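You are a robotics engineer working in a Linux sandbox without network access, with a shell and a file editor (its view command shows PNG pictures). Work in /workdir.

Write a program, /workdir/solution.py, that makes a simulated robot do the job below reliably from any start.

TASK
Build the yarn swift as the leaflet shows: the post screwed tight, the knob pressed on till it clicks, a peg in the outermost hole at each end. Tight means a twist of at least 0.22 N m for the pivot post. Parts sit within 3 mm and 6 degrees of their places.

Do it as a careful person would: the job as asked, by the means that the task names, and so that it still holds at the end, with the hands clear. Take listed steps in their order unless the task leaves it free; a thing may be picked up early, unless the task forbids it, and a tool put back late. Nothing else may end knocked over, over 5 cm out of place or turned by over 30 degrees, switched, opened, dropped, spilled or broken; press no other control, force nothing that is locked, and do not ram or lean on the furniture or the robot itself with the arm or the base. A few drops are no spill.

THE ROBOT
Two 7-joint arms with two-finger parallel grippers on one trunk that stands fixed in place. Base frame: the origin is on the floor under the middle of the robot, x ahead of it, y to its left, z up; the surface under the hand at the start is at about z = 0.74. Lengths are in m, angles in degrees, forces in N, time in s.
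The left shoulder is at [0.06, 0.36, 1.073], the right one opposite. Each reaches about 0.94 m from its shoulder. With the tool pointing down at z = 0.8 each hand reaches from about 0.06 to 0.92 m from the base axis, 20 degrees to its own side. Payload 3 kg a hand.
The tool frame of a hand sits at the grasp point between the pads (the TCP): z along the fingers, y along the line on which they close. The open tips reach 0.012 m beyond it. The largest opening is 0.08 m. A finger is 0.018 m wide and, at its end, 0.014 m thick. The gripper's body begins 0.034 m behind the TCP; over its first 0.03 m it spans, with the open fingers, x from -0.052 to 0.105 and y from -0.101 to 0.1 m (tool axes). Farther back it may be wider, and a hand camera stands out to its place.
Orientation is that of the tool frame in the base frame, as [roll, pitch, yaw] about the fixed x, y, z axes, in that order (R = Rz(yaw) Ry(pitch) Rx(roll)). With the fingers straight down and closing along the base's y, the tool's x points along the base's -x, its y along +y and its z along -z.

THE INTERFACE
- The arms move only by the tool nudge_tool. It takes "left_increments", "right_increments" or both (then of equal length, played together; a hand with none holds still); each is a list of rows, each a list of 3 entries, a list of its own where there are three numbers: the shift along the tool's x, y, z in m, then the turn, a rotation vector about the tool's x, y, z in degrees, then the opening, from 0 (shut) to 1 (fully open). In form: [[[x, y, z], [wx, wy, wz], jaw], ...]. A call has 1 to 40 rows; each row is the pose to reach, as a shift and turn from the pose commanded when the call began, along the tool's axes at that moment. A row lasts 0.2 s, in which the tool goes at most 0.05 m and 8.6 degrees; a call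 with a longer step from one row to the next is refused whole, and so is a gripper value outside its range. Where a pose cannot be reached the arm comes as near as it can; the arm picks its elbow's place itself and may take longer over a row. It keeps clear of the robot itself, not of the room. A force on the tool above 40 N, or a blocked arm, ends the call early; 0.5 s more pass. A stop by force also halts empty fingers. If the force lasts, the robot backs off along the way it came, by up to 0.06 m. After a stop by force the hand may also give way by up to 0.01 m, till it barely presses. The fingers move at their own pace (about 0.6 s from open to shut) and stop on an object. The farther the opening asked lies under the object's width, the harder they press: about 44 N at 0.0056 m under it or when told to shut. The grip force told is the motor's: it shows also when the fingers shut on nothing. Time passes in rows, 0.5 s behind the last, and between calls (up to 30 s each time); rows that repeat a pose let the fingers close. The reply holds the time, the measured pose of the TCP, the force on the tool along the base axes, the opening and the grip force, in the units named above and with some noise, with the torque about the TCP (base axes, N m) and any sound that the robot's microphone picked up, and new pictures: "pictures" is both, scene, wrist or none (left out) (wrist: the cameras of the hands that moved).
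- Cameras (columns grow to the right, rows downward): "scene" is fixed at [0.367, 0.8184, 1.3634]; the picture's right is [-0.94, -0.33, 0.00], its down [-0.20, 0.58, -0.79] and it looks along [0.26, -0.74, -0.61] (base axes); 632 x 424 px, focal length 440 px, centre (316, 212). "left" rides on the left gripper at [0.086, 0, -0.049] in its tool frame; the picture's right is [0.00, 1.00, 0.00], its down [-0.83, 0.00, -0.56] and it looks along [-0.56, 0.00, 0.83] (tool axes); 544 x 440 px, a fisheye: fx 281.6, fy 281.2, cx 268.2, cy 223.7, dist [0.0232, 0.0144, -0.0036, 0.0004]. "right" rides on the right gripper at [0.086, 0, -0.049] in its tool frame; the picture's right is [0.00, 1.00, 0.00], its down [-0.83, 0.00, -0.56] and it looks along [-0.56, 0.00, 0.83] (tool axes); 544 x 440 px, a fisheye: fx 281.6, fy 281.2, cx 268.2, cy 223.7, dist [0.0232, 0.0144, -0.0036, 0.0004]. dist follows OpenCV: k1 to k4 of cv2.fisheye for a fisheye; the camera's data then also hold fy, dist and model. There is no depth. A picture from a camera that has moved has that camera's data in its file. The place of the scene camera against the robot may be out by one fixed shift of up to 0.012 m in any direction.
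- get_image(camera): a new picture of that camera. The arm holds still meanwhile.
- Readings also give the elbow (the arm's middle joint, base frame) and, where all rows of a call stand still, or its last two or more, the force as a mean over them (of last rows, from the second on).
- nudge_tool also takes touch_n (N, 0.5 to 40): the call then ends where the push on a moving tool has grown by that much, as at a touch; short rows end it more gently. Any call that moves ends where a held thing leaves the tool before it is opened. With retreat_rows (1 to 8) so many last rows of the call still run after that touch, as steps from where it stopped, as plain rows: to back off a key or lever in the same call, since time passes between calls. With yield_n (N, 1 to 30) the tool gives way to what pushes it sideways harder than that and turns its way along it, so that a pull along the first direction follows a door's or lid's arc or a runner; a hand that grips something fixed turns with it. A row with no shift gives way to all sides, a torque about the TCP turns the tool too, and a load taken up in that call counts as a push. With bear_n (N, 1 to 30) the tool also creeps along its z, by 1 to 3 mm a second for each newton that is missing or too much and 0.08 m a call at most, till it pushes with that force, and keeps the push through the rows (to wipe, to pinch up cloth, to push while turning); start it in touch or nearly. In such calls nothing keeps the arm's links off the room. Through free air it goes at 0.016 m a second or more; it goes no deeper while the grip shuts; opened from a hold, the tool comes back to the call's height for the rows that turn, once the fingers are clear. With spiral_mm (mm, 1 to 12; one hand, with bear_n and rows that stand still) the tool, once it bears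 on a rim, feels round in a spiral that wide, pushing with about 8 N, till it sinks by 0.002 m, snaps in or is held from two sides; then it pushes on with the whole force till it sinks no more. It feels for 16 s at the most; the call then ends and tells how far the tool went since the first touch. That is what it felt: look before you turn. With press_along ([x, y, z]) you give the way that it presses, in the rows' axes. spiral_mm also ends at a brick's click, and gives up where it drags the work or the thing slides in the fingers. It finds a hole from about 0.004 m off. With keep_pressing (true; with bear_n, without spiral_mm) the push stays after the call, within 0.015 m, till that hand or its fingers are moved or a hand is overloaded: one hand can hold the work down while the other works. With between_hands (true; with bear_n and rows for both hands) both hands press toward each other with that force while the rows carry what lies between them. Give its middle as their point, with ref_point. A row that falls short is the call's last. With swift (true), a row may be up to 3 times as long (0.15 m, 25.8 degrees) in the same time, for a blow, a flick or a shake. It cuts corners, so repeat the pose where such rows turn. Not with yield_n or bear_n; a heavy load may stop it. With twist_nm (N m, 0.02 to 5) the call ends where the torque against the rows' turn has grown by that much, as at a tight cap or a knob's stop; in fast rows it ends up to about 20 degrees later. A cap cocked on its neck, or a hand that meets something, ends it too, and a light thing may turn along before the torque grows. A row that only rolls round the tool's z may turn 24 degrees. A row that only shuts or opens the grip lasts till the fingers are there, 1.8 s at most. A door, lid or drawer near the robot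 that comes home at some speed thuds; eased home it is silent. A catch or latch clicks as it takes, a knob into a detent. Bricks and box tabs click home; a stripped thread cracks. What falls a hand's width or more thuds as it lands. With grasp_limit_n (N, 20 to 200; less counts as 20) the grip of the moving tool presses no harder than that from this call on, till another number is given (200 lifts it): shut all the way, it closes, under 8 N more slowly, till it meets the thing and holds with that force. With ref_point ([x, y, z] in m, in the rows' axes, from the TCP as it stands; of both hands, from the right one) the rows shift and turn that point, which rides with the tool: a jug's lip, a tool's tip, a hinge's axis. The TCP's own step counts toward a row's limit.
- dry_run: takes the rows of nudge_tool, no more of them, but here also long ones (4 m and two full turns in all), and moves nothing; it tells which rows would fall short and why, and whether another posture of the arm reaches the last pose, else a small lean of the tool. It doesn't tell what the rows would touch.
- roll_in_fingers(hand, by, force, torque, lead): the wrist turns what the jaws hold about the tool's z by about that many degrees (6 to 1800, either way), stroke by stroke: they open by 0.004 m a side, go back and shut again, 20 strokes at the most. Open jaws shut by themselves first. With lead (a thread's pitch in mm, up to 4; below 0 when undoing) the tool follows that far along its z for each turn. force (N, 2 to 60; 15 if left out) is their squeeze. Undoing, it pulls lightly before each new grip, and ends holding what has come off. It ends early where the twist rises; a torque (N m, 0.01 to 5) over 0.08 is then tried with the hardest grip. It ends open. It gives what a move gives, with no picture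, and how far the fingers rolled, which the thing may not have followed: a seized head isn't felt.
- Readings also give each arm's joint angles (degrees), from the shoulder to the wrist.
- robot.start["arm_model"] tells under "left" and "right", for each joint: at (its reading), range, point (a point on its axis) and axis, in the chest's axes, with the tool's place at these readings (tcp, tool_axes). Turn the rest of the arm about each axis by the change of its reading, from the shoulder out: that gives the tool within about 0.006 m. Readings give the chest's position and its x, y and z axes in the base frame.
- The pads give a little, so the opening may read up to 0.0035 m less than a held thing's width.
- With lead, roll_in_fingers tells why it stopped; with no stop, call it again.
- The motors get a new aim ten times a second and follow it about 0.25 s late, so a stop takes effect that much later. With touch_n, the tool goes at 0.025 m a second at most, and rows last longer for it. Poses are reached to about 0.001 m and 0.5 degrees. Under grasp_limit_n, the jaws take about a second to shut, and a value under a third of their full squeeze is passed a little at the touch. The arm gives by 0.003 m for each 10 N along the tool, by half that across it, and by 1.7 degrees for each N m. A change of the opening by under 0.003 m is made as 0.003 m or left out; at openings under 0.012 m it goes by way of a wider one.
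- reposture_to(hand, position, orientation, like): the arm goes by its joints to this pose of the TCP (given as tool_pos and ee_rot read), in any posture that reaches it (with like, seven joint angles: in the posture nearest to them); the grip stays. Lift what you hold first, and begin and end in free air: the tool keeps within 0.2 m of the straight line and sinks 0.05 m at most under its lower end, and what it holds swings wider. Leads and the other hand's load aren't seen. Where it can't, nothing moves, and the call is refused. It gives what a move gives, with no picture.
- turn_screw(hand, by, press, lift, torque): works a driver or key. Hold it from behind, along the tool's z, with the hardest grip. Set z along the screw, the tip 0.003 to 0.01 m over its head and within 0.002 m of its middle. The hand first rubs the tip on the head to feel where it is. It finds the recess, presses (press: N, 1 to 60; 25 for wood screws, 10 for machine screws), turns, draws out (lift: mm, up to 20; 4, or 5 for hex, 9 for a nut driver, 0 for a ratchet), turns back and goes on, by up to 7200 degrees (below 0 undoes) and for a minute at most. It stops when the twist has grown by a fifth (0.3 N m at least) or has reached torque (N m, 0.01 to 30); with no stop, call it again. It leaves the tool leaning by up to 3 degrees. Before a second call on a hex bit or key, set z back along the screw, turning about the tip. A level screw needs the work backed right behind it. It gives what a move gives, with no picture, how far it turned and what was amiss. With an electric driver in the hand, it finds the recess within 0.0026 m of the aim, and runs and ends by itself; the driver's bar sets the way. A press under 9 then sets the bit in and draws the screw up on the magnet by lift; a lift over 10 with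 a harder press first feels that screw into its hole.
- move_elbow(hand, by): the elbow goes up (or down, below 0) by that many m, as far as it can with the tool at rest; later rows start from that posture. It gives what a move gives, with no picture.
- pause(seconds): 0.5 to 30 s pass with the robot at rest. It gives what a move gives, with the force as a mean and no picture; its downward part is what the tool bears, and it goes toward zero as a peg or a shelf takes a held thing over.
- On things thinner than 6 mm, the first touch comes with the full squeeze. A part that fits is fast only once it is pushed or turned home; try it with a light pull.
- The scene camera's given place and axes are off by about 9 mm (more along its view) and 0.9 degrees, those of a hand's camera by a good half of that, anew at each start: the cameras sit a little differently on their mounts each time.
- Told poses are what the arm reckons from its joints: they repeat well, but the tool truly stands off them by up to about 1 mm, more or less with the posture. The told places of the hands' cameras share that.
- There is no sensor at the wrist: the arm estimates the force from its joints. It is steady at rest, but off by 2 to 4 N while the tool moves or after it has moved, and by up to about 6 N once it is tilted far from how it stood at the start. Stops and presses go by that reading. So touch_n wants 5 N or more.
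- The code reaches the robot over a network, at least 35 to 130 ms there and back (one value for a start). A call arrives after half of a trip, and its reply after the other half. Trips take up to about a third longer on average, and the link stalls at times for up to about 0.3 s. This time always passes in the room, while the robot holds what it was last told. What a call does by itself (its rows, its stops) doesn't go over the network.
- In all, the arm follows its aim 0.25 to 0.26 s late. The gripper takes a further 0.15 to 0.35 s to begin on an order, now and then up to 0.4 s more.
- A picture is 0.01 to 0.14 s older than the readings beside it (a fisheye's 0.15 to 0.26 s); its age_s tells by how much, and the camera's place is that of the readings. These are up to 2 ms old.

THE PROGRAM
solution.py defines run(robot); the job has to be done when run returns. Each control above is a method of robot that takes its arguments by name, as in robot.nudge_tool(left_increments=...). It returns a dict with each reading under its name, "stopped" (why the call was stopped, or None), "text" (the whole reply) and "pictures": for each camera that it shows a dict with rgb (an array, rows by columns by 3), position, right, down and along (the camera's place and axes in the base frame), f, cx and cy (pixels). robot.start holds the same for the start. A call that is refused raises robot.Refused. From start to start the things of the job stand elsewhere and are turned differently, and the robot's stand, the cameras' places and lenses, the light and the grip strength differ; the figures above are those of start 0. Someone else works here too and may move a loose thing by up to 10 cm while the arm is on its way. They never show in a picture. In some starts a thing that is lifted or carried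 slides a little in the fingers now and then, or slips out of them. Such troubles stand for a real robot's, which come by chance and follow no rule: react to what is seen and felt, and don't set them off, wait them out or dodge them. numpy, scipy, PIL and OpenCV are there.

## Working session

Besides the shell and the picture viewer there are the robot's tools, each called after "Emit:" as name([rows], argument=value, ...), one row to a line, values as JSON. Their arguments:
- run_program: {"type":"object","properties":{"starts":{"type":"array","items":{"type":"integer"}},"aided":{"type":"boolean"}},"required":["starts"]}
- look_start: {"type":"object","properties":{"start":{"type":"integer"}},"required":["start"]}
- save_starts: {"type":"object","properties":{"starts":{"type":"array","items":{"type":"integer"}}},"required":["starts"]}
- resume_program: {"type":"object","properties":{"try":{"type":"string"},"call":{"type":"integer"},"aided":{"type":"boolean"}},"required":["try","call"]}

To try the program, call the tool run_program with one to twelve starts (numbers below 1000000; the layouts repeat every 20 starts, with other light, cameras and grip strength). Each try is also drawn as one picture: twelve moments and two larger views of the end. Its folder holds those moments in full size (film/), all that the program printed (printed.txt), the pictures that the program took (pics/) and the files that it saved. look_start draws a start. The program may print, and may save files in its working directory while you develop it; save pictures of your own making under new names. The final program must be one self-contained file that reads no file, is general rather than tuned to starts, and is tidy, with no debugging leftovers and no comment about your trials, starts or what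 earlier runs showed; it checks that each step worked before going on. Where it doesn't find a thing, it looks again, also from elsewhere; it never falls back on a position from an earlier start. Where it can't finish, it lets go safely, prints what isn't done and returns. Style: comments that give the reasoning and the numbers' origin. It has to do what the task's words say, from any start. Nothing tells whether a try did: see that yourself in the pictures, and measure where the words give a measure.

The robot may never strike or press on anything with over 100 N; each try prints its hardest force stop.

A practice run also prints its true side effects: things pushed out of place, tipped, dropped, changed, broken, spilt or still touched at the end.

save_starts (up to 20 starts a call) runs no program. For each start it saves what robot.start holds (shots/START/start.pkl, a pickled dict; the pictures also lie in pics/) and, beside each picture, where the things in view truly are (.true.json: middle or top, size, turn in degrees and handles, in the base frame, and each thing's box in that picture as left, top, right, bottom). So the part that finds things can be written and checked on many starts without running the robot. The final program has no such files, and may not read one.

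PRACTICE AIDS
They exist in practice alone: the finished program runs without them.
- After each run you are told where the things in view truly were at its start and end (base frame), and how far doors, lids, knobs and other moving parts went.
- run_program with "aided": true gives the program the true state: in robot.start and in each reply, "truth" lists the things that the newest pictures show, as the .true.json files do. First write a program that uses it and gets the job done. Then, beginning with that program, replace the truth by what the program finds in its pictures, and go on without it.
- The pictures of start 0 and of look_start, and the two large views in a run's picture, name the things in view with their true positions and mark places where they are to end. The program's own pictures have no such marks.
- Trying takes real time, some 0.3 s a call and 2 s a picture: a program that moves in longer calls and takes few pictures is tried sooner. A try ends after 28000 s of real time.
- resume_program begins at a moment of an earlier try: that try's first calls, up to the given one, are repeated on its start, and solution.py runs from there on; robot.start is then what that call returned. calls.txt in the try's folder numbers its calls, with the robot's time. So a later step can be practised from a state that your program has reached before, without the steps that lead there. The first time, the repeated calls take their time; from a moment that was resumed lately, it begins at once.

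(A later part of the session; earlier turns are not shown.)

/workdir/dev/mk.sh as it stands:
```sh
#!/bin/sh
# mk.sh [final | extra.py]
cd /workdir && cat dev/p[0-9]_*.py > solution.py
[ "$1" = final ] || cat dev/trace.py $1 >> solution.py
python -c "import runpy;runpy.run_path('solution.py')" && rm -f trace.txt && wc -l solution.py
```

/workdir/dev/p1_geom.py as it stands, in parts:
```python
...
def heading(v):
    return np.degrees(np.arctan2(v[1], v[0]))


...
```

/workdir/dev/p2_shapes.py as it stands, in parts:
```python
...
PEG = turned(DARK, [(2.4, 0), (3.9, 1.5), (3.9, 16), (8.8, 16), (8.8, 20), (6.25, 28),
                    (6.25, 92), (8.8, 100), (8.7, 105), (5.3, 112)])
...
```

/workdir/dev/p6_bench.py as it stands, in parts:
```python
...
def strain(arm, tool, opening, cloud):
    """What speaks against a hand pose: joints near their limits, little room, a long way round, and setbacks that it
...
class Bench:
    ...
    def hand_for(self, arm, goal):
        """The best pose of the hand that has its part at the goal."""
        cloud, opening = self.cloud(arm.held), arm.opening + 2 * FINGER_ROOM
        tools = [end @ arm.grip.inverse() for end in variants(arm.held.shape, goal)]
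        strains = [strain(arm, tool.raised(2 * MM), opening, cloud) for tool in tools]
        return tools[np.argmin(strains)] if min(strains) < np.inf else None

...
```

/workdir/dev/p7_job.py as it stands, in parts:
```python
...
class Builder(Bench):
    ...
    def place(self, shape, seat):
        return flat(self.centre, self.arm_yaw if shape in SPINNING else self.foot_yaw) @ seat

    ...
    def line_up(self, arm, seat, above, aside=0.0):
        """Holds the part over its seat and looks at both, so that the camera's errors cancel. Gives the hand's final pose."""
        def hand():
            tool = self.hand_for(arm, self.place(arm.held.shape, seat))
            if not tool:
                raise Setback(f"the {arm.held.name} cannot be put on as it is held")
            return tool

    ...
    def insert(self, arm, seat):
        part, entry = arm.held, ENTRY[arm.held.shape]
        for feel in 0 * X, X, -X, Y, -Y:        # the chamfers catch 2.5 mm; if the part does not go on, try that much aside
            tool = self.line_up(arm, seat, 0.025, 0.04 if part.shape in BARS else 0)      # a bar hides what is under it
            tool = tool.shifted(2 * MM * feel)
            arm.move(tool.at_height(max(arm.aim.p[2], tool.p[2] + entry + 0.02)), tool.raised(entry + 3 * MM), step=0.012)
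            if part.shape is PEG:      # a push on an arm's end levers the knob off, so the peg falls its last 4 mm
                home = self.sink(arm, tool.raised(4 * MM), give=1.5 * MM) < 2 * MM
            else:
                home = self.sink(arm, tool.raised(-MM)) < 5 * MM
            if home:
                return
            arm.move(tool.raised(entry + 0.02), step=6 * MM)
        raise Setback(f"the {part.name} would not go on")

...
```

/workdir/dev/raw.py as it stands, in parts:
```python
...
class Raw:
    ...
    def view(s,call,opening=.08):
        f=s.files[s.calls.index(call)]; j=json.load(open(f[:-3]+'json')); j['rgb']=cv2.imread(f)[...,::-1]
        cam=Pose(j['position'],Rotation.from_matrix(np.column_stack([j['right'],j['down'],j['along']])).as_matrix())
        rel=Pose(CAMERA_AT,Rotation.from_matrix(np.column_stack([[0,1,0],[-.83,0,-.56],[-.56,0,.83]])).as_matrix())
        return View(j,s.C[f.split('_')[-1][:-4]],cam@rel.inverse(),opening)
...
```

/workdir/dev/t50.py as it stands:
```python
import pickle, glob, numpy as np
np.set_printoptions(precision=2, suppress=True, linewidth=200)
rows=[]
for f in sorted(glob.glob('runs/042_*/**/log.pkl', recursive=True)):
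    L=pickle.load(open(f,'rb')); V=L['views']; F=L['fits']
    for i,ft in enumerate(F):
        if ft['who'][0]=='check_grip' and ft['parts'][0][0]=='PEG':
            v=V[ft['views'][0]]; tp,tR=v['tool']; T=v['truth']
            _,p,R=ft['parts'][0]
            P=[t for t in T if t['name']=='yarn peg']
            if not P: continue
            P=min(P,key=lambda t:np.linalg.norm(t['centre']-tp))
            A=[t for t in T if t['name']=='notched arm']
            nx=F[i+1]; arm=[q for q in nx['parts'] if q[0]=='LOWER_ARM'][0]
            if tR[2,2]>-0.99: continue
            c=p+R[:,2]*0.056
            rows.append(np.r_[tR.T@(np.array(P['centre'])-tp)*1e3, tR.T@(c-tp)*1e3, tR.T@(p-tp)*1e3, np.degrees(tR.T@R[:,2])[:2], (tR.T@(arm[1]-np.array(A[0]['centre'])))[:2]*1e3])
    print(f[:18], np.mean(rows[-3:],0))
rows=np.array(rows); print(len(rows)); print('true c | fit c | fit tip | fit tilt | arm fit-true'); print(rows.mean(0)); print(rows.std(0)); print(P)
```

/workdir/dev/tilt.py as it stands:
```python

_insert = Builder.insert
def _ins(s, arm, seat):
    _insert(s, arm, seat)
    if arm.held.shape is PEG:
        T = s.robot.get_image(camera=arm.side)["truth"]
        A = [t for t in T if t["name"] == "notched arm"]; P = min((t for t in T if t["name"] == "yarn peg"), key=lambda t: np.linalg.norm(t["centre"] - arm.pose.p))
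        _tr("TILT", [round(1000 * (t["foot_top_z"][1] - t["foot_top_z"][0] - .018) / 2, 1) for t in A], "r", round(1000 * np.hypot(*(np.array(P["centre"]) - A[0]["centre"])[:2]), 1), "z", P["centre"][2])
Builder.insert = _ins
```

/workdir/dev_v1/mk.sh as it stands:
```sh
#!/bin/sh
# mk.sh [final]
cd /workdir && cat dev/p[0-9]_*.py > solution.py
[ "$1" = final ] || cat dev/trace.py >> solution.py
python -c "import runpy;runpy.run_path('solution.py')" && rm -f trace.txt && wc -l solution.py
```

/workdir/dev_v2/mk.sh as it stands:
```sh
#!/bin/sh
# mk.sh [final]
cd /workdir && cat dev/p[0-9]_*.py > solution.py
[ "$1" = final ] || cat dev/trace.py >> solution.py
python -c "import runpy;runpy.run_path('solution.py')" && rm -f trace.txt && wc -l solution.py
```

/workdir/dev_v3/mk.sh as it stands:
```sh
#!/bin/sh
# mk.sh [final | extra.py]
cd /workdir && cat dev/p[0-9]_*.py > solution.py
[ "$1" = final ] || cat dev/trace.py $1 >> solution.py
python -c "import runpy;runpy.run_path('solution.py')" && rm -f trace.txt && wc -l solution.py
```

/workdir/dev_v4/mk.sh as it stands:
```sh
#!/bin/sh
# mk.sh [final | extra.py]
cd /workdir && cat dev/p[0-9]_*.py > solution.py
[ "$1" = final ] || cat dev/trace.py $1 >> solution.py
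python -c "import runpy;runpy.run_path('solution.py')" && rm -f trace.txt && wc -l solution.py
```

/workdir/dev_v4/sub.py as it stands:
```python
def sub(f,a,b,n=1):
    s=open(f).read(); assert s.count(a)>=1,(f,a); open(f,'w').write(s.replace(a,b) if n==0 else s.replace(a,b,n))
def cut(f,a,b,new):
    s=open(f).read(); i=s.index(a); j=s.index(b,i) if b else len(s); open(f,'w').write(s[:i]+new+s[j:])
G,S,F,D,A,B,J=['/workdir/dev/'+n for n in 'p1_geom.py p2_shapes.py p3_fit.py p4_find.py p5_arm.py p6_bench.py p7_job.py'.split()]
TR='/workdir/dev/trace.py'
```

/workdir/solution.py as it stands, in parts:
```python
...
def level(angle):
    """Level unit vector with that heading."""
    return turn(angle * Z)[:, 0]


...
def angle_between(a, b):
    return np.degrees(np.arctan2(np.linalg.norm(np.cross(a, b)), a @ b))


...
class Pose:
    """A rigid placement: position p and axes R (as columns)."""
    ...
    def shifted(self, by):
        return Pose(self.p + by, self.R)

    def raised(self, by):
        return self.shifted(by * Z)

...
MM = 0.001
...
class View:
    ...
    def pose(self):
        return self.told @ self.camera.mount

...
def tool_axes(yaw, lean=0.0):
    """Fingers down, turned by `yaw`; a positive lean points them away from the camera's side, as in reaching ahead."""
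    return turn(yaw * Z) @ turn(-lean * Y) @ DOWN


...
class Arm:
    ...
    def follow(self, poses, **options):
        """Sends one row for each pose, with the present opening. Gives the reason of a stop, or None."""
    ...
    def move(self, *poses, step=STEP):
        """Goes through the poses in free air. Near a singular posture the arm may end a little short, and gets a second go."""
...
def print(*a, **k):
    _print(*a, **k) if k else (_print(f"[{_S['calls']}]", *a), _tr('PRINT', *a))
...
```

```bash
cd /workdir; cat dev/p3_fit.py
```

```text
# ----------------------------------------------------------------------------- pictures


class Camera:
    """What is learnt about a hand camera: how it sits off its stated place, and its colour cast."""

    def __init__(self):
        self.mount, self.tint, self.calibrated = Pose(), None, False


class View:
    """One picture of a hand camera, white-balanced on the table."""

    def __init__(self, picture, camera, tool, opening):
        self.camera = camera
        axes = np.column_stack([picture["right"], picture["down"], picture["along"]])
        self.told = Pose(picture["position"], Rotation.from_matrix(axes).as_matrix())
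        self.focal, self.centre = np.array([picture["f"], picture["fy"]]), np.array([picture["cx"], picture["cy"]])
        self.dist = picture["dist"]
        rgb = picture["rgb"].astype(np.float32)
        h, w = rgb.shape[:2]
        self.open = np.zeros((h, w), np.uint8)       # 1 where neither the lens's rim nor the hand blocks the view
        cv2.circle(self.open, (w // 2, h // 2), int(0.555 * w), 1, -1)
        grow = (0.5 if camera.calibrated else 7) * MM
        palm = boxes_mm(*[(-22, 22, y, y + 25, -70, -34) for y in range(-100, 100, 25)])      # in pieces, as the lens bends it
        for low, high in finger_boxes(opening) + palm:
            outline = cv2.convexHull(self.project(tool(box_skin(low - grow, high + grow, 10 * MM))).astype(np.int32))
            cv2.fillConvexPoly(self.open, outline, 0)
        cv2.rectangle(self.open, (0, 0), (w - 1, h - 1), 0, 8)
        if camera.tint is None:       # the first picture shows mostly the grey table and the white leaflet
            lit = rgb[(self.open > 0) & (rgb.min(2) > 40) & (rgb.max(2) < 250)]
            camera.tint = np.median(lit / lit[:, 1:2], axis=0)
        self.rgb = cv2.convertScaleAbs(rgb / camera.tint)
        grey = (self.open > 0) & (self.rgb.min(2) > np.maximum(50, 0.8 * self.rgb.max(2)))
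        self.table_level = np.float32(np.median(self.rgb[grey, 1]) if grey.any() else 140)

    @property
    def pose(self):
        return self.told @ self.camera.mount

    def pixels(self, local):
        """Pixel positions of points given in the camera's frame (OpenCV's fisheye model)."""
        r = np.linalg.norm(local[..., :2], axis=-1, keepdims=True) + 1e-12
        t = np.arctan2(r, local[..., 2:])
        (k1, k2, k3, k4), t2 = self.dist, t * t
        return local[..., :2] / r * t * (1 + t2 * (k1 + t2 * (k2 + t2 * (k3 + t2 * k4)))) * self.focal + self.centre

    def project(self, points):
        return self.pixels(self.pose.inverse()(points))

    def shows(self, points):
        return sample(self.open, self.project(points)) > 0

    def match(self, colour):
        """How well each pixel has that colour, from 0 to 255."""
        r, g, b = np.log((cv2.GaussianBlur(np.float32(self.rgb), (0, 0), 0.8) + 2) / (self.table_level + 2)).transpose(2, 0, 1)
        off = sum(((value - middle) / spread) ** 2 for value, middle, spread in zip((r - g, g - b, g), *colour))
        return np.uint8(255 * self.open / (1 + off**3))


def sample(image, uv):
    rows = np.ascontiguousarray(uv.reshape(len(uv), -1, 2), np.float32)
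    return cv2.remap(image, rows, None, cv2.INTER_LINEAR).reshape(uv.shape[:-1] + image.shape[2:])


# ----------------------------------------------------------------------------- fitting shapes to edges

SEEN, CLEAR, SURE = 0.5, 0.75, 0.9      # shares of an outline found: chance gives about 0.3, a right fit 0.7 and more


def warmth(rgb):
    """All parts are brown, tan, brass or red; the table is grey and the trays are blue."""
    return (rgb[..., 0] - rgb[..., 2]) / (rgb.sum(-1) + 30.0)


def yellowness(rgb):
    """Positive for the pale wood and the brass, negative for the dark wood and the knob."""
    return np.log(rgb + 4) @ (-1, 2, -1)


class Part:
    def __init__(self, shape, pose=None, name=""):
        self.shape, self.pose, self.name = shape, pose, name
        self.handled = False   # once it has been lifted it may have been dropped, and lie any way up
        self.home = None       # where it stood when it was first lifted
        self.support = 0.0     # share of its visible outline that the last fit found in the pictures
        self.detail = 0.0      # the same for all edges near its middle, where the bars differ from each other

    def at(self, pose):
        """A stand-in with which that pose can be tried."""
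        twin = copy(self)
        twin.pose = pose
        return twin


def hidden(points, eye, parts):
    """Which points have one of the parts between them and the eye."""
    depths = np.concatenate([np.arange(2, 20, 2), np.arange(20, 220, 5)]) * MM
    gap = np.linalg.norm(eye - points, axis=1)[:, None]
    trail = points[:, None] + unit(eye - points)[:, None] * np.minimum(depths, gap)[..., None]
    blocked = np.zeros(len(points), bool)
    for part in parts:
        ends = part.pose.inverse()(trail[:, [0, -1]])
        near = np.all((ends.max(1) > part.shape.bounds[0]) & (ends.min(1) < part.shape.bounds[1]), axis=1)
        if near.any():
            blocked[near] |= part.shape.holds(part.pose.inverse()(trail[near]), -0.3 * MM).any(1)
    return blocked


def visible_edges(part, view, others):
    """The part's edge samples that the view should show: points, tangents, outward directions (own frame), kinds."""
    eye = view.pose.p
    edges = part.shape.edges(part.pose.inverse()(eye))
    world = part.pose(edges[0])
    keep = view.shows(world)
    plain = keep & (edges[3] != BORE)       # bores are not cut out of the solids
    keep[plain] = ~hidden(world[plain], eye, [part])
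    keep[keep] = ~hidden(world[keep], eye, [other for other in others if other is not part])
    return [column[keep] for column in edges]


def find_edges(part, view, edges, reach):
    """Looks across each edge sample, `reach` pixels either way. Gives the found pixel, the normal and a weight."""
    points, tangents, outward, kinds = edges
    uv = view.project(part.pose(points))
    along = unit(view.project(part.pose(points + 0.2 * MM * tangents)) - uv + 1e-9)
    normal = along[:, ::-1] * [1, -1]
    normal *= np.where(np.sum(normal * (view.project(part.pose(points + 0.2 * MM * outward)) - uv), 1) < 0, -1, 1)[:, None]
    s = np.arange(-reach - 2.5, reach + 2.6, 0.5)
    line = uv[:, None] + s[None, :, None] * normal[:, None]
    colour = sum(sample(view.rgb, line + k * along[:, None]) / 3 for k in (-1.2, 0, 1.2))
    inner, outer, s = colour[:, :-10], colour[:, 10:], s[5:-5]       # 2.5 px inside and outside of each candidate
    step = colour[:, 7:-3] - colour[:, 3:-7]
    strength = np.linalg.norm(step, axis=2)
    sign = -1 if part.shape.colour is BLUE else 1
    warm_in, warm_out = sign * warmth(inner), sign * warmth(outer)
    fall = warm_in - warm_out
    (red, yellow, _), _ = part.shape.colour
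    hue_in, hue_out = (np.sign(yellow - red) * yellowness(side) for side in (inner, outer))
    # An outline has the part's colour on its inner side; a bore is darker than its rim or shows the table; steel is grey.
    belief = np.select([kinds[:, None] == k for k in (OUTLINE, CREASE, BORE)],
                       [np.clip(np.minimum(warm_in / 0.05, 1.2 + hue_in / 0.1), 0.05, 1)
                        * np.clip(0.5 + np.maximum(fall / 0.15, (hue_in - hue_out - 0.1) / 0.3), 0.15, 1),
                        np.clip(np.minimum(warm_in, warm_out) / 0.06, 0, 1) * np.clip(1 - np.abs(fall) / 0.12, 0, 1),
                        np.clip(warm_in / 0.05, 0.1, 1) * ((step.sum(2) < 0) | (fall > 0.05))],
                       np.clip(1.5 - np.abs(warm_in) / 0.1, 0.1, 1))
    if part.shape in BARS:       # seen at a flat angle, the varnish may shine white
        belief = np.maximum(belief, 0.4 * (np.abs(unit(part.pose.inverse()(view.pose.p) - points)[:, 2:]) < 0.45))
    peak = np.zeros_like(strength, bool)
    peak[:, 1:-1] = (strength[:, 1:-1] >= strength[:, :-2]) & (strength[:, 1:-1] > strength[:, 2:])
    score = peak * belief * np.sqrt(strength) * np.exp(-0.5 * (s / (1.2 * reach)) ** 2)
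    rows, best = np.arange(len(uv)), np.clip(score.argmax(1), 1, len(s) - 2)
    before, here, after = (strength[rows, best + k] for k in (-1, 0, 1))
    offset = s[best] + 0.5 * np.clip(0.5 * (before - after) / np.minimum(before - 2 * here + after, -1e-6), -1, 1)
    weight = (score[rows, best] > 0) * belief[rows, best] * np.clip((here - 5) / 20, 0, 1)    # 5 grey levels is grain
    return uv + offset[:, None] * normal, normal, weight * np.where(kinds == CREASE, 0.3, 1.0)


def small_move(by):
    """The pose of six numbers: mm along and degrees about the axes."""
    return Pose(by[:3] * MM, turn(by[3:]))


def fit(parts, views, slack, others=(), reaches=(12, 8, 5, 3, 2.5), frame=None, camera=None):
    """Moves the parts till their edges lie on those in the views (Gauss-Newton with Cauchy weights).

    `slack` is how far they may be from their present poses (sigmas in mm and degrees). Each part moves by itself
    along the base axes or, with `frame`, all as one about that frame. With `camera`, its mount is fitted as well.
    Gives the share of their outlines that was found."""
    bodies = len(parts) if frame is None else 1
    slack = np.concatenate([np.tile(slack, bodies), [5, 5, 5, 0.6, 0.6, 0.6] if camera else []])   # the mount's stated scatter
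    moved = np.zeros(len(slack))
    scene = list(parts) + [other for other in others if other not in parts]
    for reach in reaches:
        pairs = []
        for i, part in enumerate(parts):
            for view in views:
                edges = visible_edges(part, view, scene)
                if len(edges[0]):
                    pairs.append((i, view, edges, *find_edges(part, view, edges, reach)))
        for _ in range(3):
            frames = [frame or Pose(part.pose.p) for part in parts]
            normal_matrix, gradient = np.diag(1 / slack**2), -moved / slack**2
            found, expected = np.zeros((2, len(parts), 2))
            for i, view, edges, target, normal, weight in pairs:
                lens, world = view.pose, parts[i].pose(edges[0])
                local = lens.inverse()(world)
                uv = view.pixels(local)
                miss = np.sum((target - uv) * normal, 1)
                slope = np.column_stack([np.sum((view.pixels(local + 1e-5 * d) - uv) * normal, 1) / 1e-5 for d in (X, Y, Z)])
                in_frame = slope @ lens.R.T @ frames[i].R
                jacobian = np.zeros((len(uv), len(slack) // 6, 6))
                jacobian[:, i % bodies] = np.hstack([in_frame * MM, np.radians(np.cross(frames[i].inverse()(world), in_frame))])
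                if view.camera is camera:
                    jacobian[:, -1] = -np.hstack([slope * MM, np.radians(np.cross(local, slope))])
                jacobian = jacobian.reshape(len(uv), -1)
                w = 0.5 * weight / (1 + (miss / (0.3 * reach)) ** 2)
                normal_matrix += jacobian.T @ (jacobian * w[:, None])
                gradient += jacobian.T @ (w * miss)
                groups = np.array([edges[3] == OUTLINE, np.abs(edges[0][:, 0]) < 21 * MM])
                found[i] += np.sum(groups & (weight > 0.15) & (np.abs(miss) < 1.5), axis=1)
                expected[i] += groups.sum(1)
            delta = np.linalg.solve(normal_matrix, gradient)
            moved += delta
            steps = [small_move(six) for six in delta.reshape(-1, 6)]
            for i, part in enumerate(parts):
                part.pose = frames[i] @ steps[i % bodies] @ frames[i].inverse() @ part.pose
                part.support, part.detail = found[i] / np.maximum(expected[i], 15)
            if camera:
                camera.mount = camera.mount @ steps[-1]
    return found[:, 0].sum() / max(expected[:, 0].sum(), 15)


def best_fit(parts, moves, views, slack, others, **options):
    """Fits from each of the first guesses, given as moves of the parts, and keeps the best if it counts as seen."""
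    before, best = [part.pose for part in parts], (0, None)
    for move in moves:
        for part, pose in zip(parts, before):
            part.pose = move @ pose
        support = fit(parts, views, slack, others, **options)
        merit = support + max(part.detail for part in parts) / 2
        if support > SEEN and merit > best[0] + 0.02:
            best = merit, [(part.pose, part.support, part.detail) for part in parts]
        if merit > 1.5 * SURE:
            break
    for part, state in zip(parts, best[1] or [(pose, 0.0, 0.0) for pose in before]):
        part.pose, part.support, part.detail = state
    return best[1] is not None
```

```bash
cd /workdir; f=$(find runs/042_start149 -name trace.txt | head -1); awk -F'[][ ]' '$2>=364 && $2<=405' $f | cut -c1-200; sed -n 370,380p runs/042_start149/calls.txt | cut -c1-150; cat runs/039_start136/printed.txt | head -40; ls dev/*.py | tr '\n' ' '
```

```text
[365 t744 c114] fit#57 track_arms<track [59] True POST [477.8 105.6 762.8] y77.1 up[ 0.1 -0.1] 0.00 0.00 1.00 0.97 0.00 0.00
[365 t744 c114] fit#58 sits<g [59] 0.99 PEG [636.9  69.3 827. ] y77.3 up[-0.5  0.2] 0.99
[365 t744 c114] sits peg True goal [636.9  69.5 827. ] y77.3 up[0. 0.]
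[365 t744 c115] choose_grip peg cost 0.1 right [ 0.  0. 82.] y150.0 up[0. 0.] use 0
[365 t744 c117] choose_grip peg cost 0.1 right [ 0.  0. 82.] y165.0 up[0. 0.] use 0
[365 t744 c119] choose_grip peg cost 0.1 right [ 0.  0. 82.] y150.0 up[0. 0.] use 0
[366 t752 c119] hop right [ 561.8 -139.4  888. ] j [ -0.8  17.3  24.4 127.6 -12.   37.1  63.9]
[367 t752 c119] fit#59 pick<add [60] True PEG [ 559.5 -139.   746.4] y-2.0 up[ 0.8 -0.2] 0.86
[369 t757 c119] reach_down err [ 0.1  0.5 -0.2]
[370 t759 c119] grasp peg at [ 560.7 -138.8  828.3] y147.8 up[ 0.2 -0.1] opening 13.0 grip [ 0.1 -0.  81.9] y90.0 up[-0.2  0. ] j [  2.3  24.9  20.4 127.3 -17.2  30.2  68. ]
[372 t766 c120] hop right [318.8 141.2 950.6] j [ 24.9  14.5  38.6 122.7 -12.3  46.5  98.7]
[373 t766 c120] fit#60 check_grip<g [61] True PEG [318.6 141.1 870.5] y62.5 up[-0.7  0.2] 0.90
[373 t766 c120] check_grip opening 13.0 grip [ 0.  -0.3 80.1] y90.0 up[ 0.8 -0. ]
[373 t766 c120] fit#61 track_arms<track [61] True POST [478.2 105.1 763.2] y77.3 up[-0.1 -0.1] 1.00 0.07 0.99 0.85 0.00 0.96 0.00
[378 t772 c121] sink short 2.0 lag 2.0 err [-0.1  0.5] [320.1 141.  913.1] y152.5 up[-0.9  0.6] j [ 24.1  19.5  38.8 123.5 -16.5  42.2 101.1] F [-0.8 -1.4  2.1]
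[380 t776 c121] hop right [320.2 140.5 948.3] j [ 22.7  15.1  40.6 122.9 -12.6  46.   98.6]
[381 t776 c121] fit#62 check_grip<g [62] True PEG [319.4 140.7 868.2] y62.5 up[-1.   0.3] 0.97
[381 t776 c121] check_grip opening 12.8 grip [-0.2 -0.5 80.1] y90.0 up[1.7 0. ]
[381 t776 c121] fit#63 track_arms<track [62] True POST [478.2 105.1 763.2] y77.3 up[-0.2 -0.1] 1.00 0.13 0.99 0.85 0.00 0.97 0.00
[386 t782 c122] nudge_tool ['heard: pop'] None
[386 t782 c122] sink short 0.0 lag 0.0 err [0.4 0.2] [323.4 140.  911.1] y152.1 up[-1.8  0.6] j [ 24.2  19.9  38.3 123.2 -15.3  42.4 100.1] F [ 2.1 -0.9 -0.3]
[387 t782 c122] TILT [0.0, 15.5] r 158.7 z 0.886
[388 t784 c122] nudge_tool ['heard: snap'] None
[390 t786 c122] fit#64 track_arms<track [63] True POST [478.2 105.  763.1] y76.7 up[-0.1 -0. ] 1.00 0.00 0.98 0.76 0.67 0.96 0.00
[390 t786 c122] fit#65 sits<g [63] 1.0 PEG [319.2 141.7 827.2] y77.0 up[-0.7  0.3] 1.00
[390 t786 c122] sits peg True goal [319.3 141.7 827. ] y77.0 up[0. 0.]
[390 t786 c124] choose_grip peg cost 0.1 right [ 0.  0. 82.] y165.0 up[0. 0.] use 0
[390 t786 c125] choose_grip peg cost 0.1 right [ 0.  0. 82.] y165.0 up[0. 0.] use 0
[391 t793 c125] hop right [ 584.3 -226.2  888.7] j [ -6.5  15.8  20.5 129.   -9.3  36.4  42.2]
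[392 t793 c125] fit#66 pick<add [64] True PEG [ 583.4 -226.5  746.5] y-6.4 up[ 0.3 -0.1] 0.84
[394 t798 c125] reach_down err [-0.1 -0.4  0.6]
[395 t800 c125] grasp peg at [ 583.8 -227.   829.2] y158.7 up[ 0.1 -0. ] opening 13.0 grip [ 0.3 -0.  82.7] y90.0 up[-0.1  0. ] j [ -4.   23.5  17.2 128.9 -14.   29.3  45.4]
[397 t806 c126] hop right [440.9 -53.8 950.8] j [  6.6   0.1  32.1 138.1   0.   41.8  66.7]
[398 t806 c126] fit#67 check_grip<g [65] True PEG [441.1 -54.4 868.5] y62.1 up[-0.4  0.3] 0.95
[398 t806 c126] check_grip opening 13.0 grip [-0.4 -0.6 82.3] y90.0 up[0.5 0.1]
[398 t806 c127] fit#68 track_arms<track [65] True POST [478.1 105.  762.9] y77.2 up[-0.  -0.1] 0.97 0.27 0.96 0.97 1.00 0.00 1.00 0.00
[403 t812 c127] sink short 0.1 lag 0.1 err [0.2 0.1] [442.  -53.6 913.4] y151.7 up[-0.5  0.4] j [  7.    5.6  31.4 138.9  -3.8  36.5  69.5] F [ 1.1 -0.3 -0.2]
[404 t812 c127] TILT [0.0, 0.0] r 163.0 z 0.887
370 758.9 s nudge_tool
371 760.9 s nudge_tool
372 765.5 s nudge_tool
373 765.6 s get_image
374 768.1 s nudge_tool
375 769.1 s nudge_tool
376 770.1 s nudge_tool
377 771.1 s nudge_tool
378 772.1 s nudge_tool
379 774.3 s nudge_tool
380 776.0 s nudge_tool
[ 0.5251 -0.1059  0.95  ] [599 215 883] y-67 t0 | [722  20 883] y-94 t0 | [404  92 883] y-83 t0 | [ 526 -106  925] y-73 t0
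-2 held [ 0.7  1.2 -0.3] [597 216 883] y-66 t0 | [722  22 883] y-94 t0 | [403  90 883] y-82 t0 | [ 529 -104  888] y-73 t0
   free [597 215 883] y-66 t0 | [722  22 883] y-94 t0 | [403  90 883] y-82 t0 | [ 529 -104  883] y-73 t0
-3 held [0.5 2.2 0.7] [596 213 892] y-66 t3 | [722  19 883] y-94 t3 | [403  88 884] y-82 t3 | [ 529 -103  888] y-73 t0
   free [597 215 883] y-57 t1 | [723  22 883] y-93 t0 | [404  91 883] y-83 t1 | [ 528 -103  883] y-73 t0
-1 held [0.  1.4 0.4] [598 215 883] y-57 t0 | [722  21 883] y-93 t0 | [404  90 883] y-83 t0 | [ 528 -104  887] y-73 t0
   free [598 215 883] y-57 t0 | [722  21 883] y-93 t0 | [404  90 883] y-83 t0 | [ 528 -104  883] y-73 t0
-2 held [ 0.8  1.4 -0.4] [597 215 883] y-57 t0 | [722  21 883] y-93 t0 | [404  90 883] y-83 t0 | [ 529 -104  887] y-73 t0
   free [597 215 883] y-57 t0 | [722  21 883] y-93 t0 | [404  90 883] y-83 t0 | [ 528 -103  883] y-73 t0
-4 held [0.9 3.3 2.1] [597 212 894] y-57 t4 | [722  19 884] y-93 t4 | [403  88 884] y-83 t4 | [ 528 -102  888] y-73 t0
   free [597 216 883] y-56 t0 | [723  26 883] y-88 t0 | [403  86 883] y-85 t1 | [ 529 -103  883] y-76 t1
0 held [ 0.2  0.7 -0.2] [597 213 888] y-57 t2 | [722  20 884] y-89 t3 | [403  88 883] y-87 t2 | [ 529 -105  887] y-76 t0
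   free [598 216 883] y-58 t0 | [722  21 883] y-90 t1 | [404  92 883] y-87 t1 | [ 528 -103  883] y-76 t0
-2.5 held [0.3 2.8 0. ] [598 215 883] y-58 t0 | [722  21 883] y-90 t0 | [404  92 883] y-88 t0 | [ 528 -102  887] y-76 t0
   free [598 215 883] y-58 t0 | [722  21 883] y-90 t0 | [404  92 883] y-88 t0 | [ 527 -102  883] y-76 t0
-1.5 held [0.7 1.5 0.5] [598 216 883] y-57 t0 | [722  22 883] y-90 t0 | [404  91 883] y-87 t0 | [ 528 -103  888] y-75 t0
   free [598 216 883] y-57 t0 | [722  22 883] y-90 t0 | [404  91 883] y-87 t0 | [ 528 -103  883] y-75 t0
0.5 held [-0.2  0.5  0.4] [597 213 890] y-57 t2 | [722  19 884] y-89 t2 | [403  89 883] y-87 t2 | [ 527 -104  887] y-74 t1
   free [597 216 883] y-57 t0 | [722  25 883] y-85 t1 | [402  87 883] y-85 t1 | [ 529 -103  883] y-75 t0
dev/cmp.py dev/dbg.py dev/e1.py dev/e10.py dev/e11.py dev/e12.py dev/e13.py dev/e14.py dev/e2.py dev/e20.py dev/e3.py dev/e4.py dev/e5.py dev/e6.py dev/e7.py dev/e8.py dev/e9.py dev/env.py dev/inject.py dev/inject2.py dev/lay.py dev/lib0.py dev/mont.py dev/p1_geom.py dev/p2_shapes.py dev/p3_fit.py dev/p4_find.py dev/p5_arm.py dev/p6_bench.py dev/p7_job.py dev/pics.py dev/raw.py dev/res.py dev/res_extra.py dev/runlib.py dev/show.py dev/state.py dev/sub.py dev/t10.py dev/t11.py dev/t12.py dev/t13.py dev/t14.py dev/t15.py dev/t16.py dev/t17.py dev/t18.py dev/t19.py dev/t2.py dev/t20.py dev/t21.py dev/t22.py dev/t23.py dev/t24.py dev/t25.py dev/t26.py dev/t27.py dev/t3.py dev/t4.py dev/t40.py dev/t41.py dev/t42.py dev/t43.py dev/t44.py dev/t45.py dev/t5.py dev/t50.py dev/t6.py dev/t7.py dev/t8.py dev/t9.py dev/t_meas.py dev/tilt.py dev/trace.py 
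```

```bash
cd /workdir; cat > dev/e30.py <<'E'

def run(robot):
    np.set_printoptions(precision=1, suppress=True)
    arm = Arm(robot, "right", []); arm.width = 0
    base = Pose(np.array([320.6, 140.6, 912.9]) * MM, tool_axes(-27.5))
    if angle_between(base.R[:, 0], arm.pose.R[:, 0]) > 20: base = Pose(base.p, tool_axes(152.5))
    out = level(167)
    def state():
        T = robot.get_image(camera="right")["truth"]
        A = [t for t in T if t["name"] == "notched arm"]; P = min((t for t in T if t["name"] == "yarn peg"), key=lambda t: np.linalg.norm(t["centre"] - arm.pose.p))
        return max(round(1000 * (t["foot_top_z"][1] - t["foot_top_z"][0] - .018) / 2, 1) for t in A), A[0]["centre"][:2], A[0]["yaw"], P["centre"], P["tilt"]
    for d, amp in [(0, 0), (0, 1.3), (1.5, 0), (1.5, 1.3), (-1.5, 0), (-1.5, 1.3), (0.8, 0), (0.8, 1.3), (-0.8, 0), (-0.8, 1.3), (2.2, 1.3), (-2.2, 1.3), (0, 1.3), (0, 0)]:
        tool = base.shifted(d * MM * out)       # pin 12 mm deep there
        arm.move(tool.raised(0.03), tool.raised(15 * MM), step=0.012)
        depths = np.r_[np.linspace(0.5, 5, 9), np.linspace(5.5, 9, 8)]
        side = amp * np.sin(np.arange(17) * np.pi / 2) * np.r_[np.ones(9), np.linspace(1, 0.3, 8)]
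        arm.follow([tool.raised((12 - z) * MM).shifted(s * MM * out) for z, s in zip(depths, side)])
        print(d, amp, "lag %.1f" % (arm.lag * 1e3), "err %.1f" % ((arm.pose.p - tool.p) @ out * 1e3), *state(), arm.sounds)
        arm.move(tool.raised(0.03), step=4 * MM)
E
cat dev/p[1-6]_*.py dev/e30.py > solution.py; python -c "import runpy;runpy.run_path('solution.py')"
```

```text
(no output)
```

Emit:
resume_program(try="042_start149", call=373, aided=true)

```text
start 149: the program ran to its end; ended at 879 s after 56 calls; force stops 0; side effects: ys peg0 is still touched; picture: runs/043_start149/film.png
truly, at the start (base frame, m): studded foot bar middle [0.479, 0.105, 0.758], turned -101.0 degrees; cross foot middle [0.458, 0.303, 0.764], turned -159.0 degrees; bearing collar middle [0.419, -0.184, 0.751], turned -75.0 degrees; notched arm middle [0.432, 0.525, 0.749], turned -164.0 degrees; notched arm middle [0.449, 0.396, 0.762], turned 15.0 degrees; yarn peg middle [0.562, -0.139, 0.803], turned -75.0 degrees; yarn peg middle [0.573, -0.183, 0.803], turned -75.0 degrees; yarn peg middle [0.585, -0.226, 0.803], turned -75.0 degrees; yarn peg middle [0.596, -0.27, 0.803], turned -75.0 degrees; pivot post middle [0.512, -0.284, 0.792], turned -75.0 degrees; axle knob middle [0.434, -0.242, 0.76], turned -75.0 degrees; blue peg tray middle [0.502, -0.224, 0.751], turned -75.0 degrees; yarn swift leaflet middle [0.832, 0.133, 0.873], turned -79.0 degrees; blue arm tray middle [0.45, 0.392, 0.746], turned -75.0 degrees
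truly, at the end (base frame, m): studded foot bar middle [0.478, 0.106, 0.758], turned -103.0 degrees; cross foot middle [0.478, 0.106, 0.752], turned 167.0 degrees; bearing collar middle [0.478, 0.106, 0.819], turned -77.0 degrees; notched arm middle [0.478, 0.106, 0.834], turned 77.0 degrees; notched arm middle [0.478, 0.105, 0.834], turned -13.0 degrees; yarn peg middle [0.321, 0.141, 0.918], turned -73.0 degrees; yarn peg middle [0.637, 0.069, 0.883], turned -73.0 degrees; yarn peg middle [0.585, -0.226, 0.803], turned -75.0 degrees; yarn peg middle [0.514, 0.265, 0.883], turned -82.0 degrees; pivot post middle [0.478, 0.106, 0.81], turned -80.0 degrees; axle knob middle [0.478, 0.106, 0.86], turned -74.0 degrees; blue arm tray middle [0.45, 0.392, 0.746], turned -75.0 degrees
0 0 lag 0.9 err 0.0 8.5 [0.478, 0.106] 77.0 [0.321, 0.141, 0.892] 0 []
0 1.3 lag 0.5 err -0.1 9.0 [0.478, 0.106] 77.0 [0.322, 0.141, 0.891] 0 []
1.5 0 lag 0.3 err 0.5 0.0 [0.478, 0.106] 77.0 [0.32, 0.141, 0.891] 0 []
1.5 1.3 lag 0.4 err 0.1 0.0 [0.478, 0.106] 77.0 [0.32, 0.141, 0.891] 0 []
-1.5 0 lag 0.8 err -0.1 9.5 [0.478, 0.106] 77.0 [0.323, 0.141, 0.892] 0 []
-1.5 1.3 lag 0.6 err -0.3 9.5 [0.478, 0.106] 77.0 [0.323, 0.14, 0.891] 0 []
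0.8 0 lag 0.2 err 0.5 5.5 [0.478, 0.106] 77.0 [0.32, 0.141, 0.891] 1 []
0.8 1.3 lag 0.1 err 0.1 1.0 [0.478, 0.106] 77.0 [0.32, 0.141, 0.891] 1 []
-0.8 0 lag 0.4 err 0.4 8.5 [0.478, 0.106] 77.0 [0.322, 0.141, 0.891] 1 []
-0.8 1.3 lag 0.0 err 0.1 8.5 [0.478, 0.106] 77.0 [0.322, 0.141, 0.891] 1 []
2.2 1.3 lag 0.0 err -0.4 0.0 [0.478, 0.106] 77.0 [0.319, 0.141, 0.891] 1 []
-2.2 1.3 lag 0.9 err -0.1 9.5 [0.478, 0.106] 77.0 [0.324, 0.141, 0.892] 1 []
0 1.3 lag 0.3 err 0.1 6.5 [0.478, 0.106] 77.0 [0.321, 0.141, 0.891] 1 []
0 0 lag 0.1 err 0.4 0.0 [0.478, 0.106] 77.0 [0.321, 0.141, 0.891] 1 []
```

```bash
cd /workdir; cat >> dev/t50.py <<'E'
for name, e in (('tip', rows[:,6:8]-rows[:,0:2]-rows[:,11:13]), ('centre', rows[:,3:5]-rows[:,0:2]-rows[:,11:13]), ('prior', -rows[:,0:2]-rows[:,11:13]), ('16mm', rows[:,6:8]*40/56+rows[:,3:5]*16/56-rows[:,0:2]-rows[:,11:13])):
    print(name, e.mean(0), e.std(0))
e=rows[:,6]-rows[:,0]-rows[:,11]; dz=rows[:,5]-rows[:,2]
print(np.corrcoef([e,dz,rows[:,9],rows[:,8]]))
print(np.c_[e,dz,rows[:,9],rows[:,8]][np.argsort(e)][[0,1,2,3,-4,-3,-2,-1]])
E
python dev/t50.py | tail -17
```

```text
{'name': 'yarn peg', 'centre': [0.527, -0.1, 0.925], 'size': [0.018, 0.018, 0.112], 'yaw': -83.0, 'tilt': 0, 'foot_top_z': [0.869, 0.981]}
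tip [0.09 0.22] [0.84 0.39]
centre [1.03 0.34] [0.94 0.4 ]
prior [0.38 0.24] [0.97 0.55]
16mm [0.36 0.25] [0.81 0.38]
[[ 1.   -0.33 -0.29 -0.3 ]
 [-0.33  1.   -0.49  0.55]
 [-0.29 -0.49  1.   -0.46]
 [-0.3   0.55 -0.46  1.  ]]
[[-2.13 -0.73  2.04 81.76]
 [-1.63 -0.15  1.67 81.43]
 [-1.61  0.99  1.25 81.28]
 [-1.24 -0.24  1.63 80.63]
 [ 1.16 -1.14  0.8  80.55]
 [ 1.19 -2.75  2.28 79.4 ]
 [ 1.43 -1.24  0.02 80.96]
 [ 1.67 -0.5   0.82 80.09]]
```

```bash
cd /workdir; sed -i 's|(tR.T@(arm\[1\]-np.array(A\[0\]\[.centre.\])))\[:2\]\*1e3\])|(tR.T@(arm[1]-np.array(A[0]["centre"])))[:2]*1e3, np.degrees(np.arctan2(*(tR.T@(tp-arm[1]))[1::-1]))])|' dev/t50.py; cat >> dev/t50.py <<'E'
e=rows[:,6:8]-rows[:,0:2]-rows[:,11:13]; a=np.abs(rows[:,13])
for lo,hi in (0,45),(45,135),(135,180):
    m=(a>=lo)&(a<hi); print(lo,hi,m.sum(),e[m].mean(0),e[m].std(0), rows[m,9].mean())
E
python dev/t50.py | tail -3; grep -n "def strain" -A22 dev/p6_bench.py; grep -n "def variants" -A10 dev/p*.py; grep -n "hand_for" dev/p[0-9]*.py
```

```text
0 45 12 [0.74 0.22] [0.55 0.43] 0.5807472833917996
45 135 20 [-0.02  0.25] [0.74 0.41] 1.0360917522933988
135 180 10 [-0.47  0.17] [0.81 0.25] 1.2668107773656718
111:def strain(arm, tool, opening, cloud):
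112-    """What speaks against a hand pose: joints near their limits, little room, a long way round, and setbacks that it
113-    had about there and so turned (within 37 degrees). Infinite if it can't be."""
114-    room = np.inf
115-    for by in 0, 0.02, 0.045:
116-        room = min(room, hand_gap(backed_off(tool, by), opening, cloud)) if tool.R[2, 2] < -0.5 else 0
117-        if room < 0.8 * MM:
118-            return np.inf
119-    ease = arm.ease(tool)
120-    if ease < 3:
121-        return np.inf
122-    failed = sum(np.linalg.norm(tool.p - pose.p) < 0.12 and np.trace(tool.R.T @ pose.R) > 2.6 for pose in arm.setbacks)
123-    return (max(0, 18 - ease) / 4 + max(0, 4 - room / MM) * 0.6
124-            + abs(arm.split(tool)[3] - arm.split(arm.aim)[3]) / 150 + 2 * failed)
125-
126-
127-# ----------------------------------------------------------------------------- moving about the table
128-
129-CAMERA_AT, CAMERA_ALONG, CAMERA_ELEVATION = np.array([0.086, 0, -0.049]), np.array([-0.56, 0, 0.83]), 56      # data sheet
130-FINGERS_IN_CAMERA = np.array([0, -0.56, 0.83])      # the tool's z in the camera's axes
131-MEETING = np.array([0.52, 0, OVERVIEW_Z])      # where one hand passes a part to the other
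132-HOVER = 0.06               # from here the camera has the place of the grip in the middle of its picture
133-
dev/p6_bench.py:106:def variants(shape, pose):
dev/p6_bench.py-107-    """The poses in which a part looks the same."""
dev/p6_bench.py-108-    return [pose @ flat((0, 0, 0), yaw) for yaw in ((0, 180) if shape in BARS else range(0, 360, 15))]
dev/p6_bench.py-109-
dev/p6_bench.py-110-
dev/p6_bench.py-111-def strain(arm, tool, opening, cloud):
dev/p6_bench.py-112-    """What speaks against a hand pose: joints near their limits, little room, a long way round, and setbacks that it
dev/p6_bench.py-113-    had about there and so turned (within 37 degrees). Infinite if it can't be."""
dev/p6_bench.py-114-    room = np.inf
dev/p6_bench.py-115-    for by in 0, 0.02, 0.045:
dev/p6_bench.py-116-        room = min(room, hand_gap(backed_off(tool, by), opening, cloud)) if tool.R[2, 2] < -0.5 else 0
dev/p6_bench.py:254:            if firm and self.hand_for(arm, goal):
dev/p6_bench.py:339:    def hand_for(self, arm, goal):
dev/p6_bench.py:387:        tool = next(filter(None, (self.hand_for(arm, spot) for spot in spots)), None)
dev/p7_job.py:261:            tool = self.hand_for(arm, self.place(arm.held.shape, seat))
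```

```bash
cd /workdir; cp -r dev dev_v5; cat > /tmp/ed.py <<'E'
exec(open('dev/sub.py').read())
sub(B, '''    def hand_for(self, arm, goal):
        """The best pose of the hand that has its part at the goal."""
''', '''    def hand_for(self, arm, goal, closing=0 * X):
        """The best pose of the hand that has its part at the goal, if possible with the jaws closing along that direction."""
''')
sub(B, '''        strains = [strain(arm, tool.raised(2 * MM), opening, cloud) for tool in tools]
''', '''        strains = [strain(arm, tool.raised(2 * MM), opening, cloud) + 1.5 * np.linalg.norm(np.cross(closing, tool.R[:, 1]))
                   for tool in tools]
''')
sub(J, '''        def hand():
            tool = self.hand_for(arm, self.place(arm.held.shape, seat))
''', '''        def hand():
            # The camera judges least well along its view. At a peg it looks across the arm, which can spin to make up for that.
            closing = level(self.arm_yaw + heading(seat.p)) * (arm.held.shape is PEG)
            tool = self.hand_for(arm, self.place(arm.held.shape, seat), closing)
''')
sub(J, '''        for feel in 0 * X, X, -X, Y, -Y:        # the chamfers catch 2.5 mm; if the part does not go on, try that much aside
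''', '''        catch = MM if part.shape is PEG else 2 * MM       # what the chamfers put right
        for feel in 0 * X, X, -X, Y, -Y:                  # if the part does not go on, it is tried that much aside
''')
sub(J, "tool = tool.shifted(2 * MM * feel)", "tool = tool.shifted(catch * feel)")
E
python /tmp/ed.py; sed -i 's|"z", P\["centre"\]\[2\])|"z", P["centre"][2], "across", round(angle_between(arm.pose.R[:, 1], (arm.pose.p - s.centre) * (1, 1, 0))))|' dev/tilt.py; grep -n "def angle_between" -A3 dev/p1_geom.py; dev/mk.sh dev/tilt.py; awk 'length>130{print FILENAME": "FNR}' dev/p[0-9]_*.py
```

```text
61:def angle_between(a, b):
62-    return np.degrees(np.arctan2(np.linalg.norm(np.cross(a, b)), a @ b))
63-
64-
1825 solution.py
```

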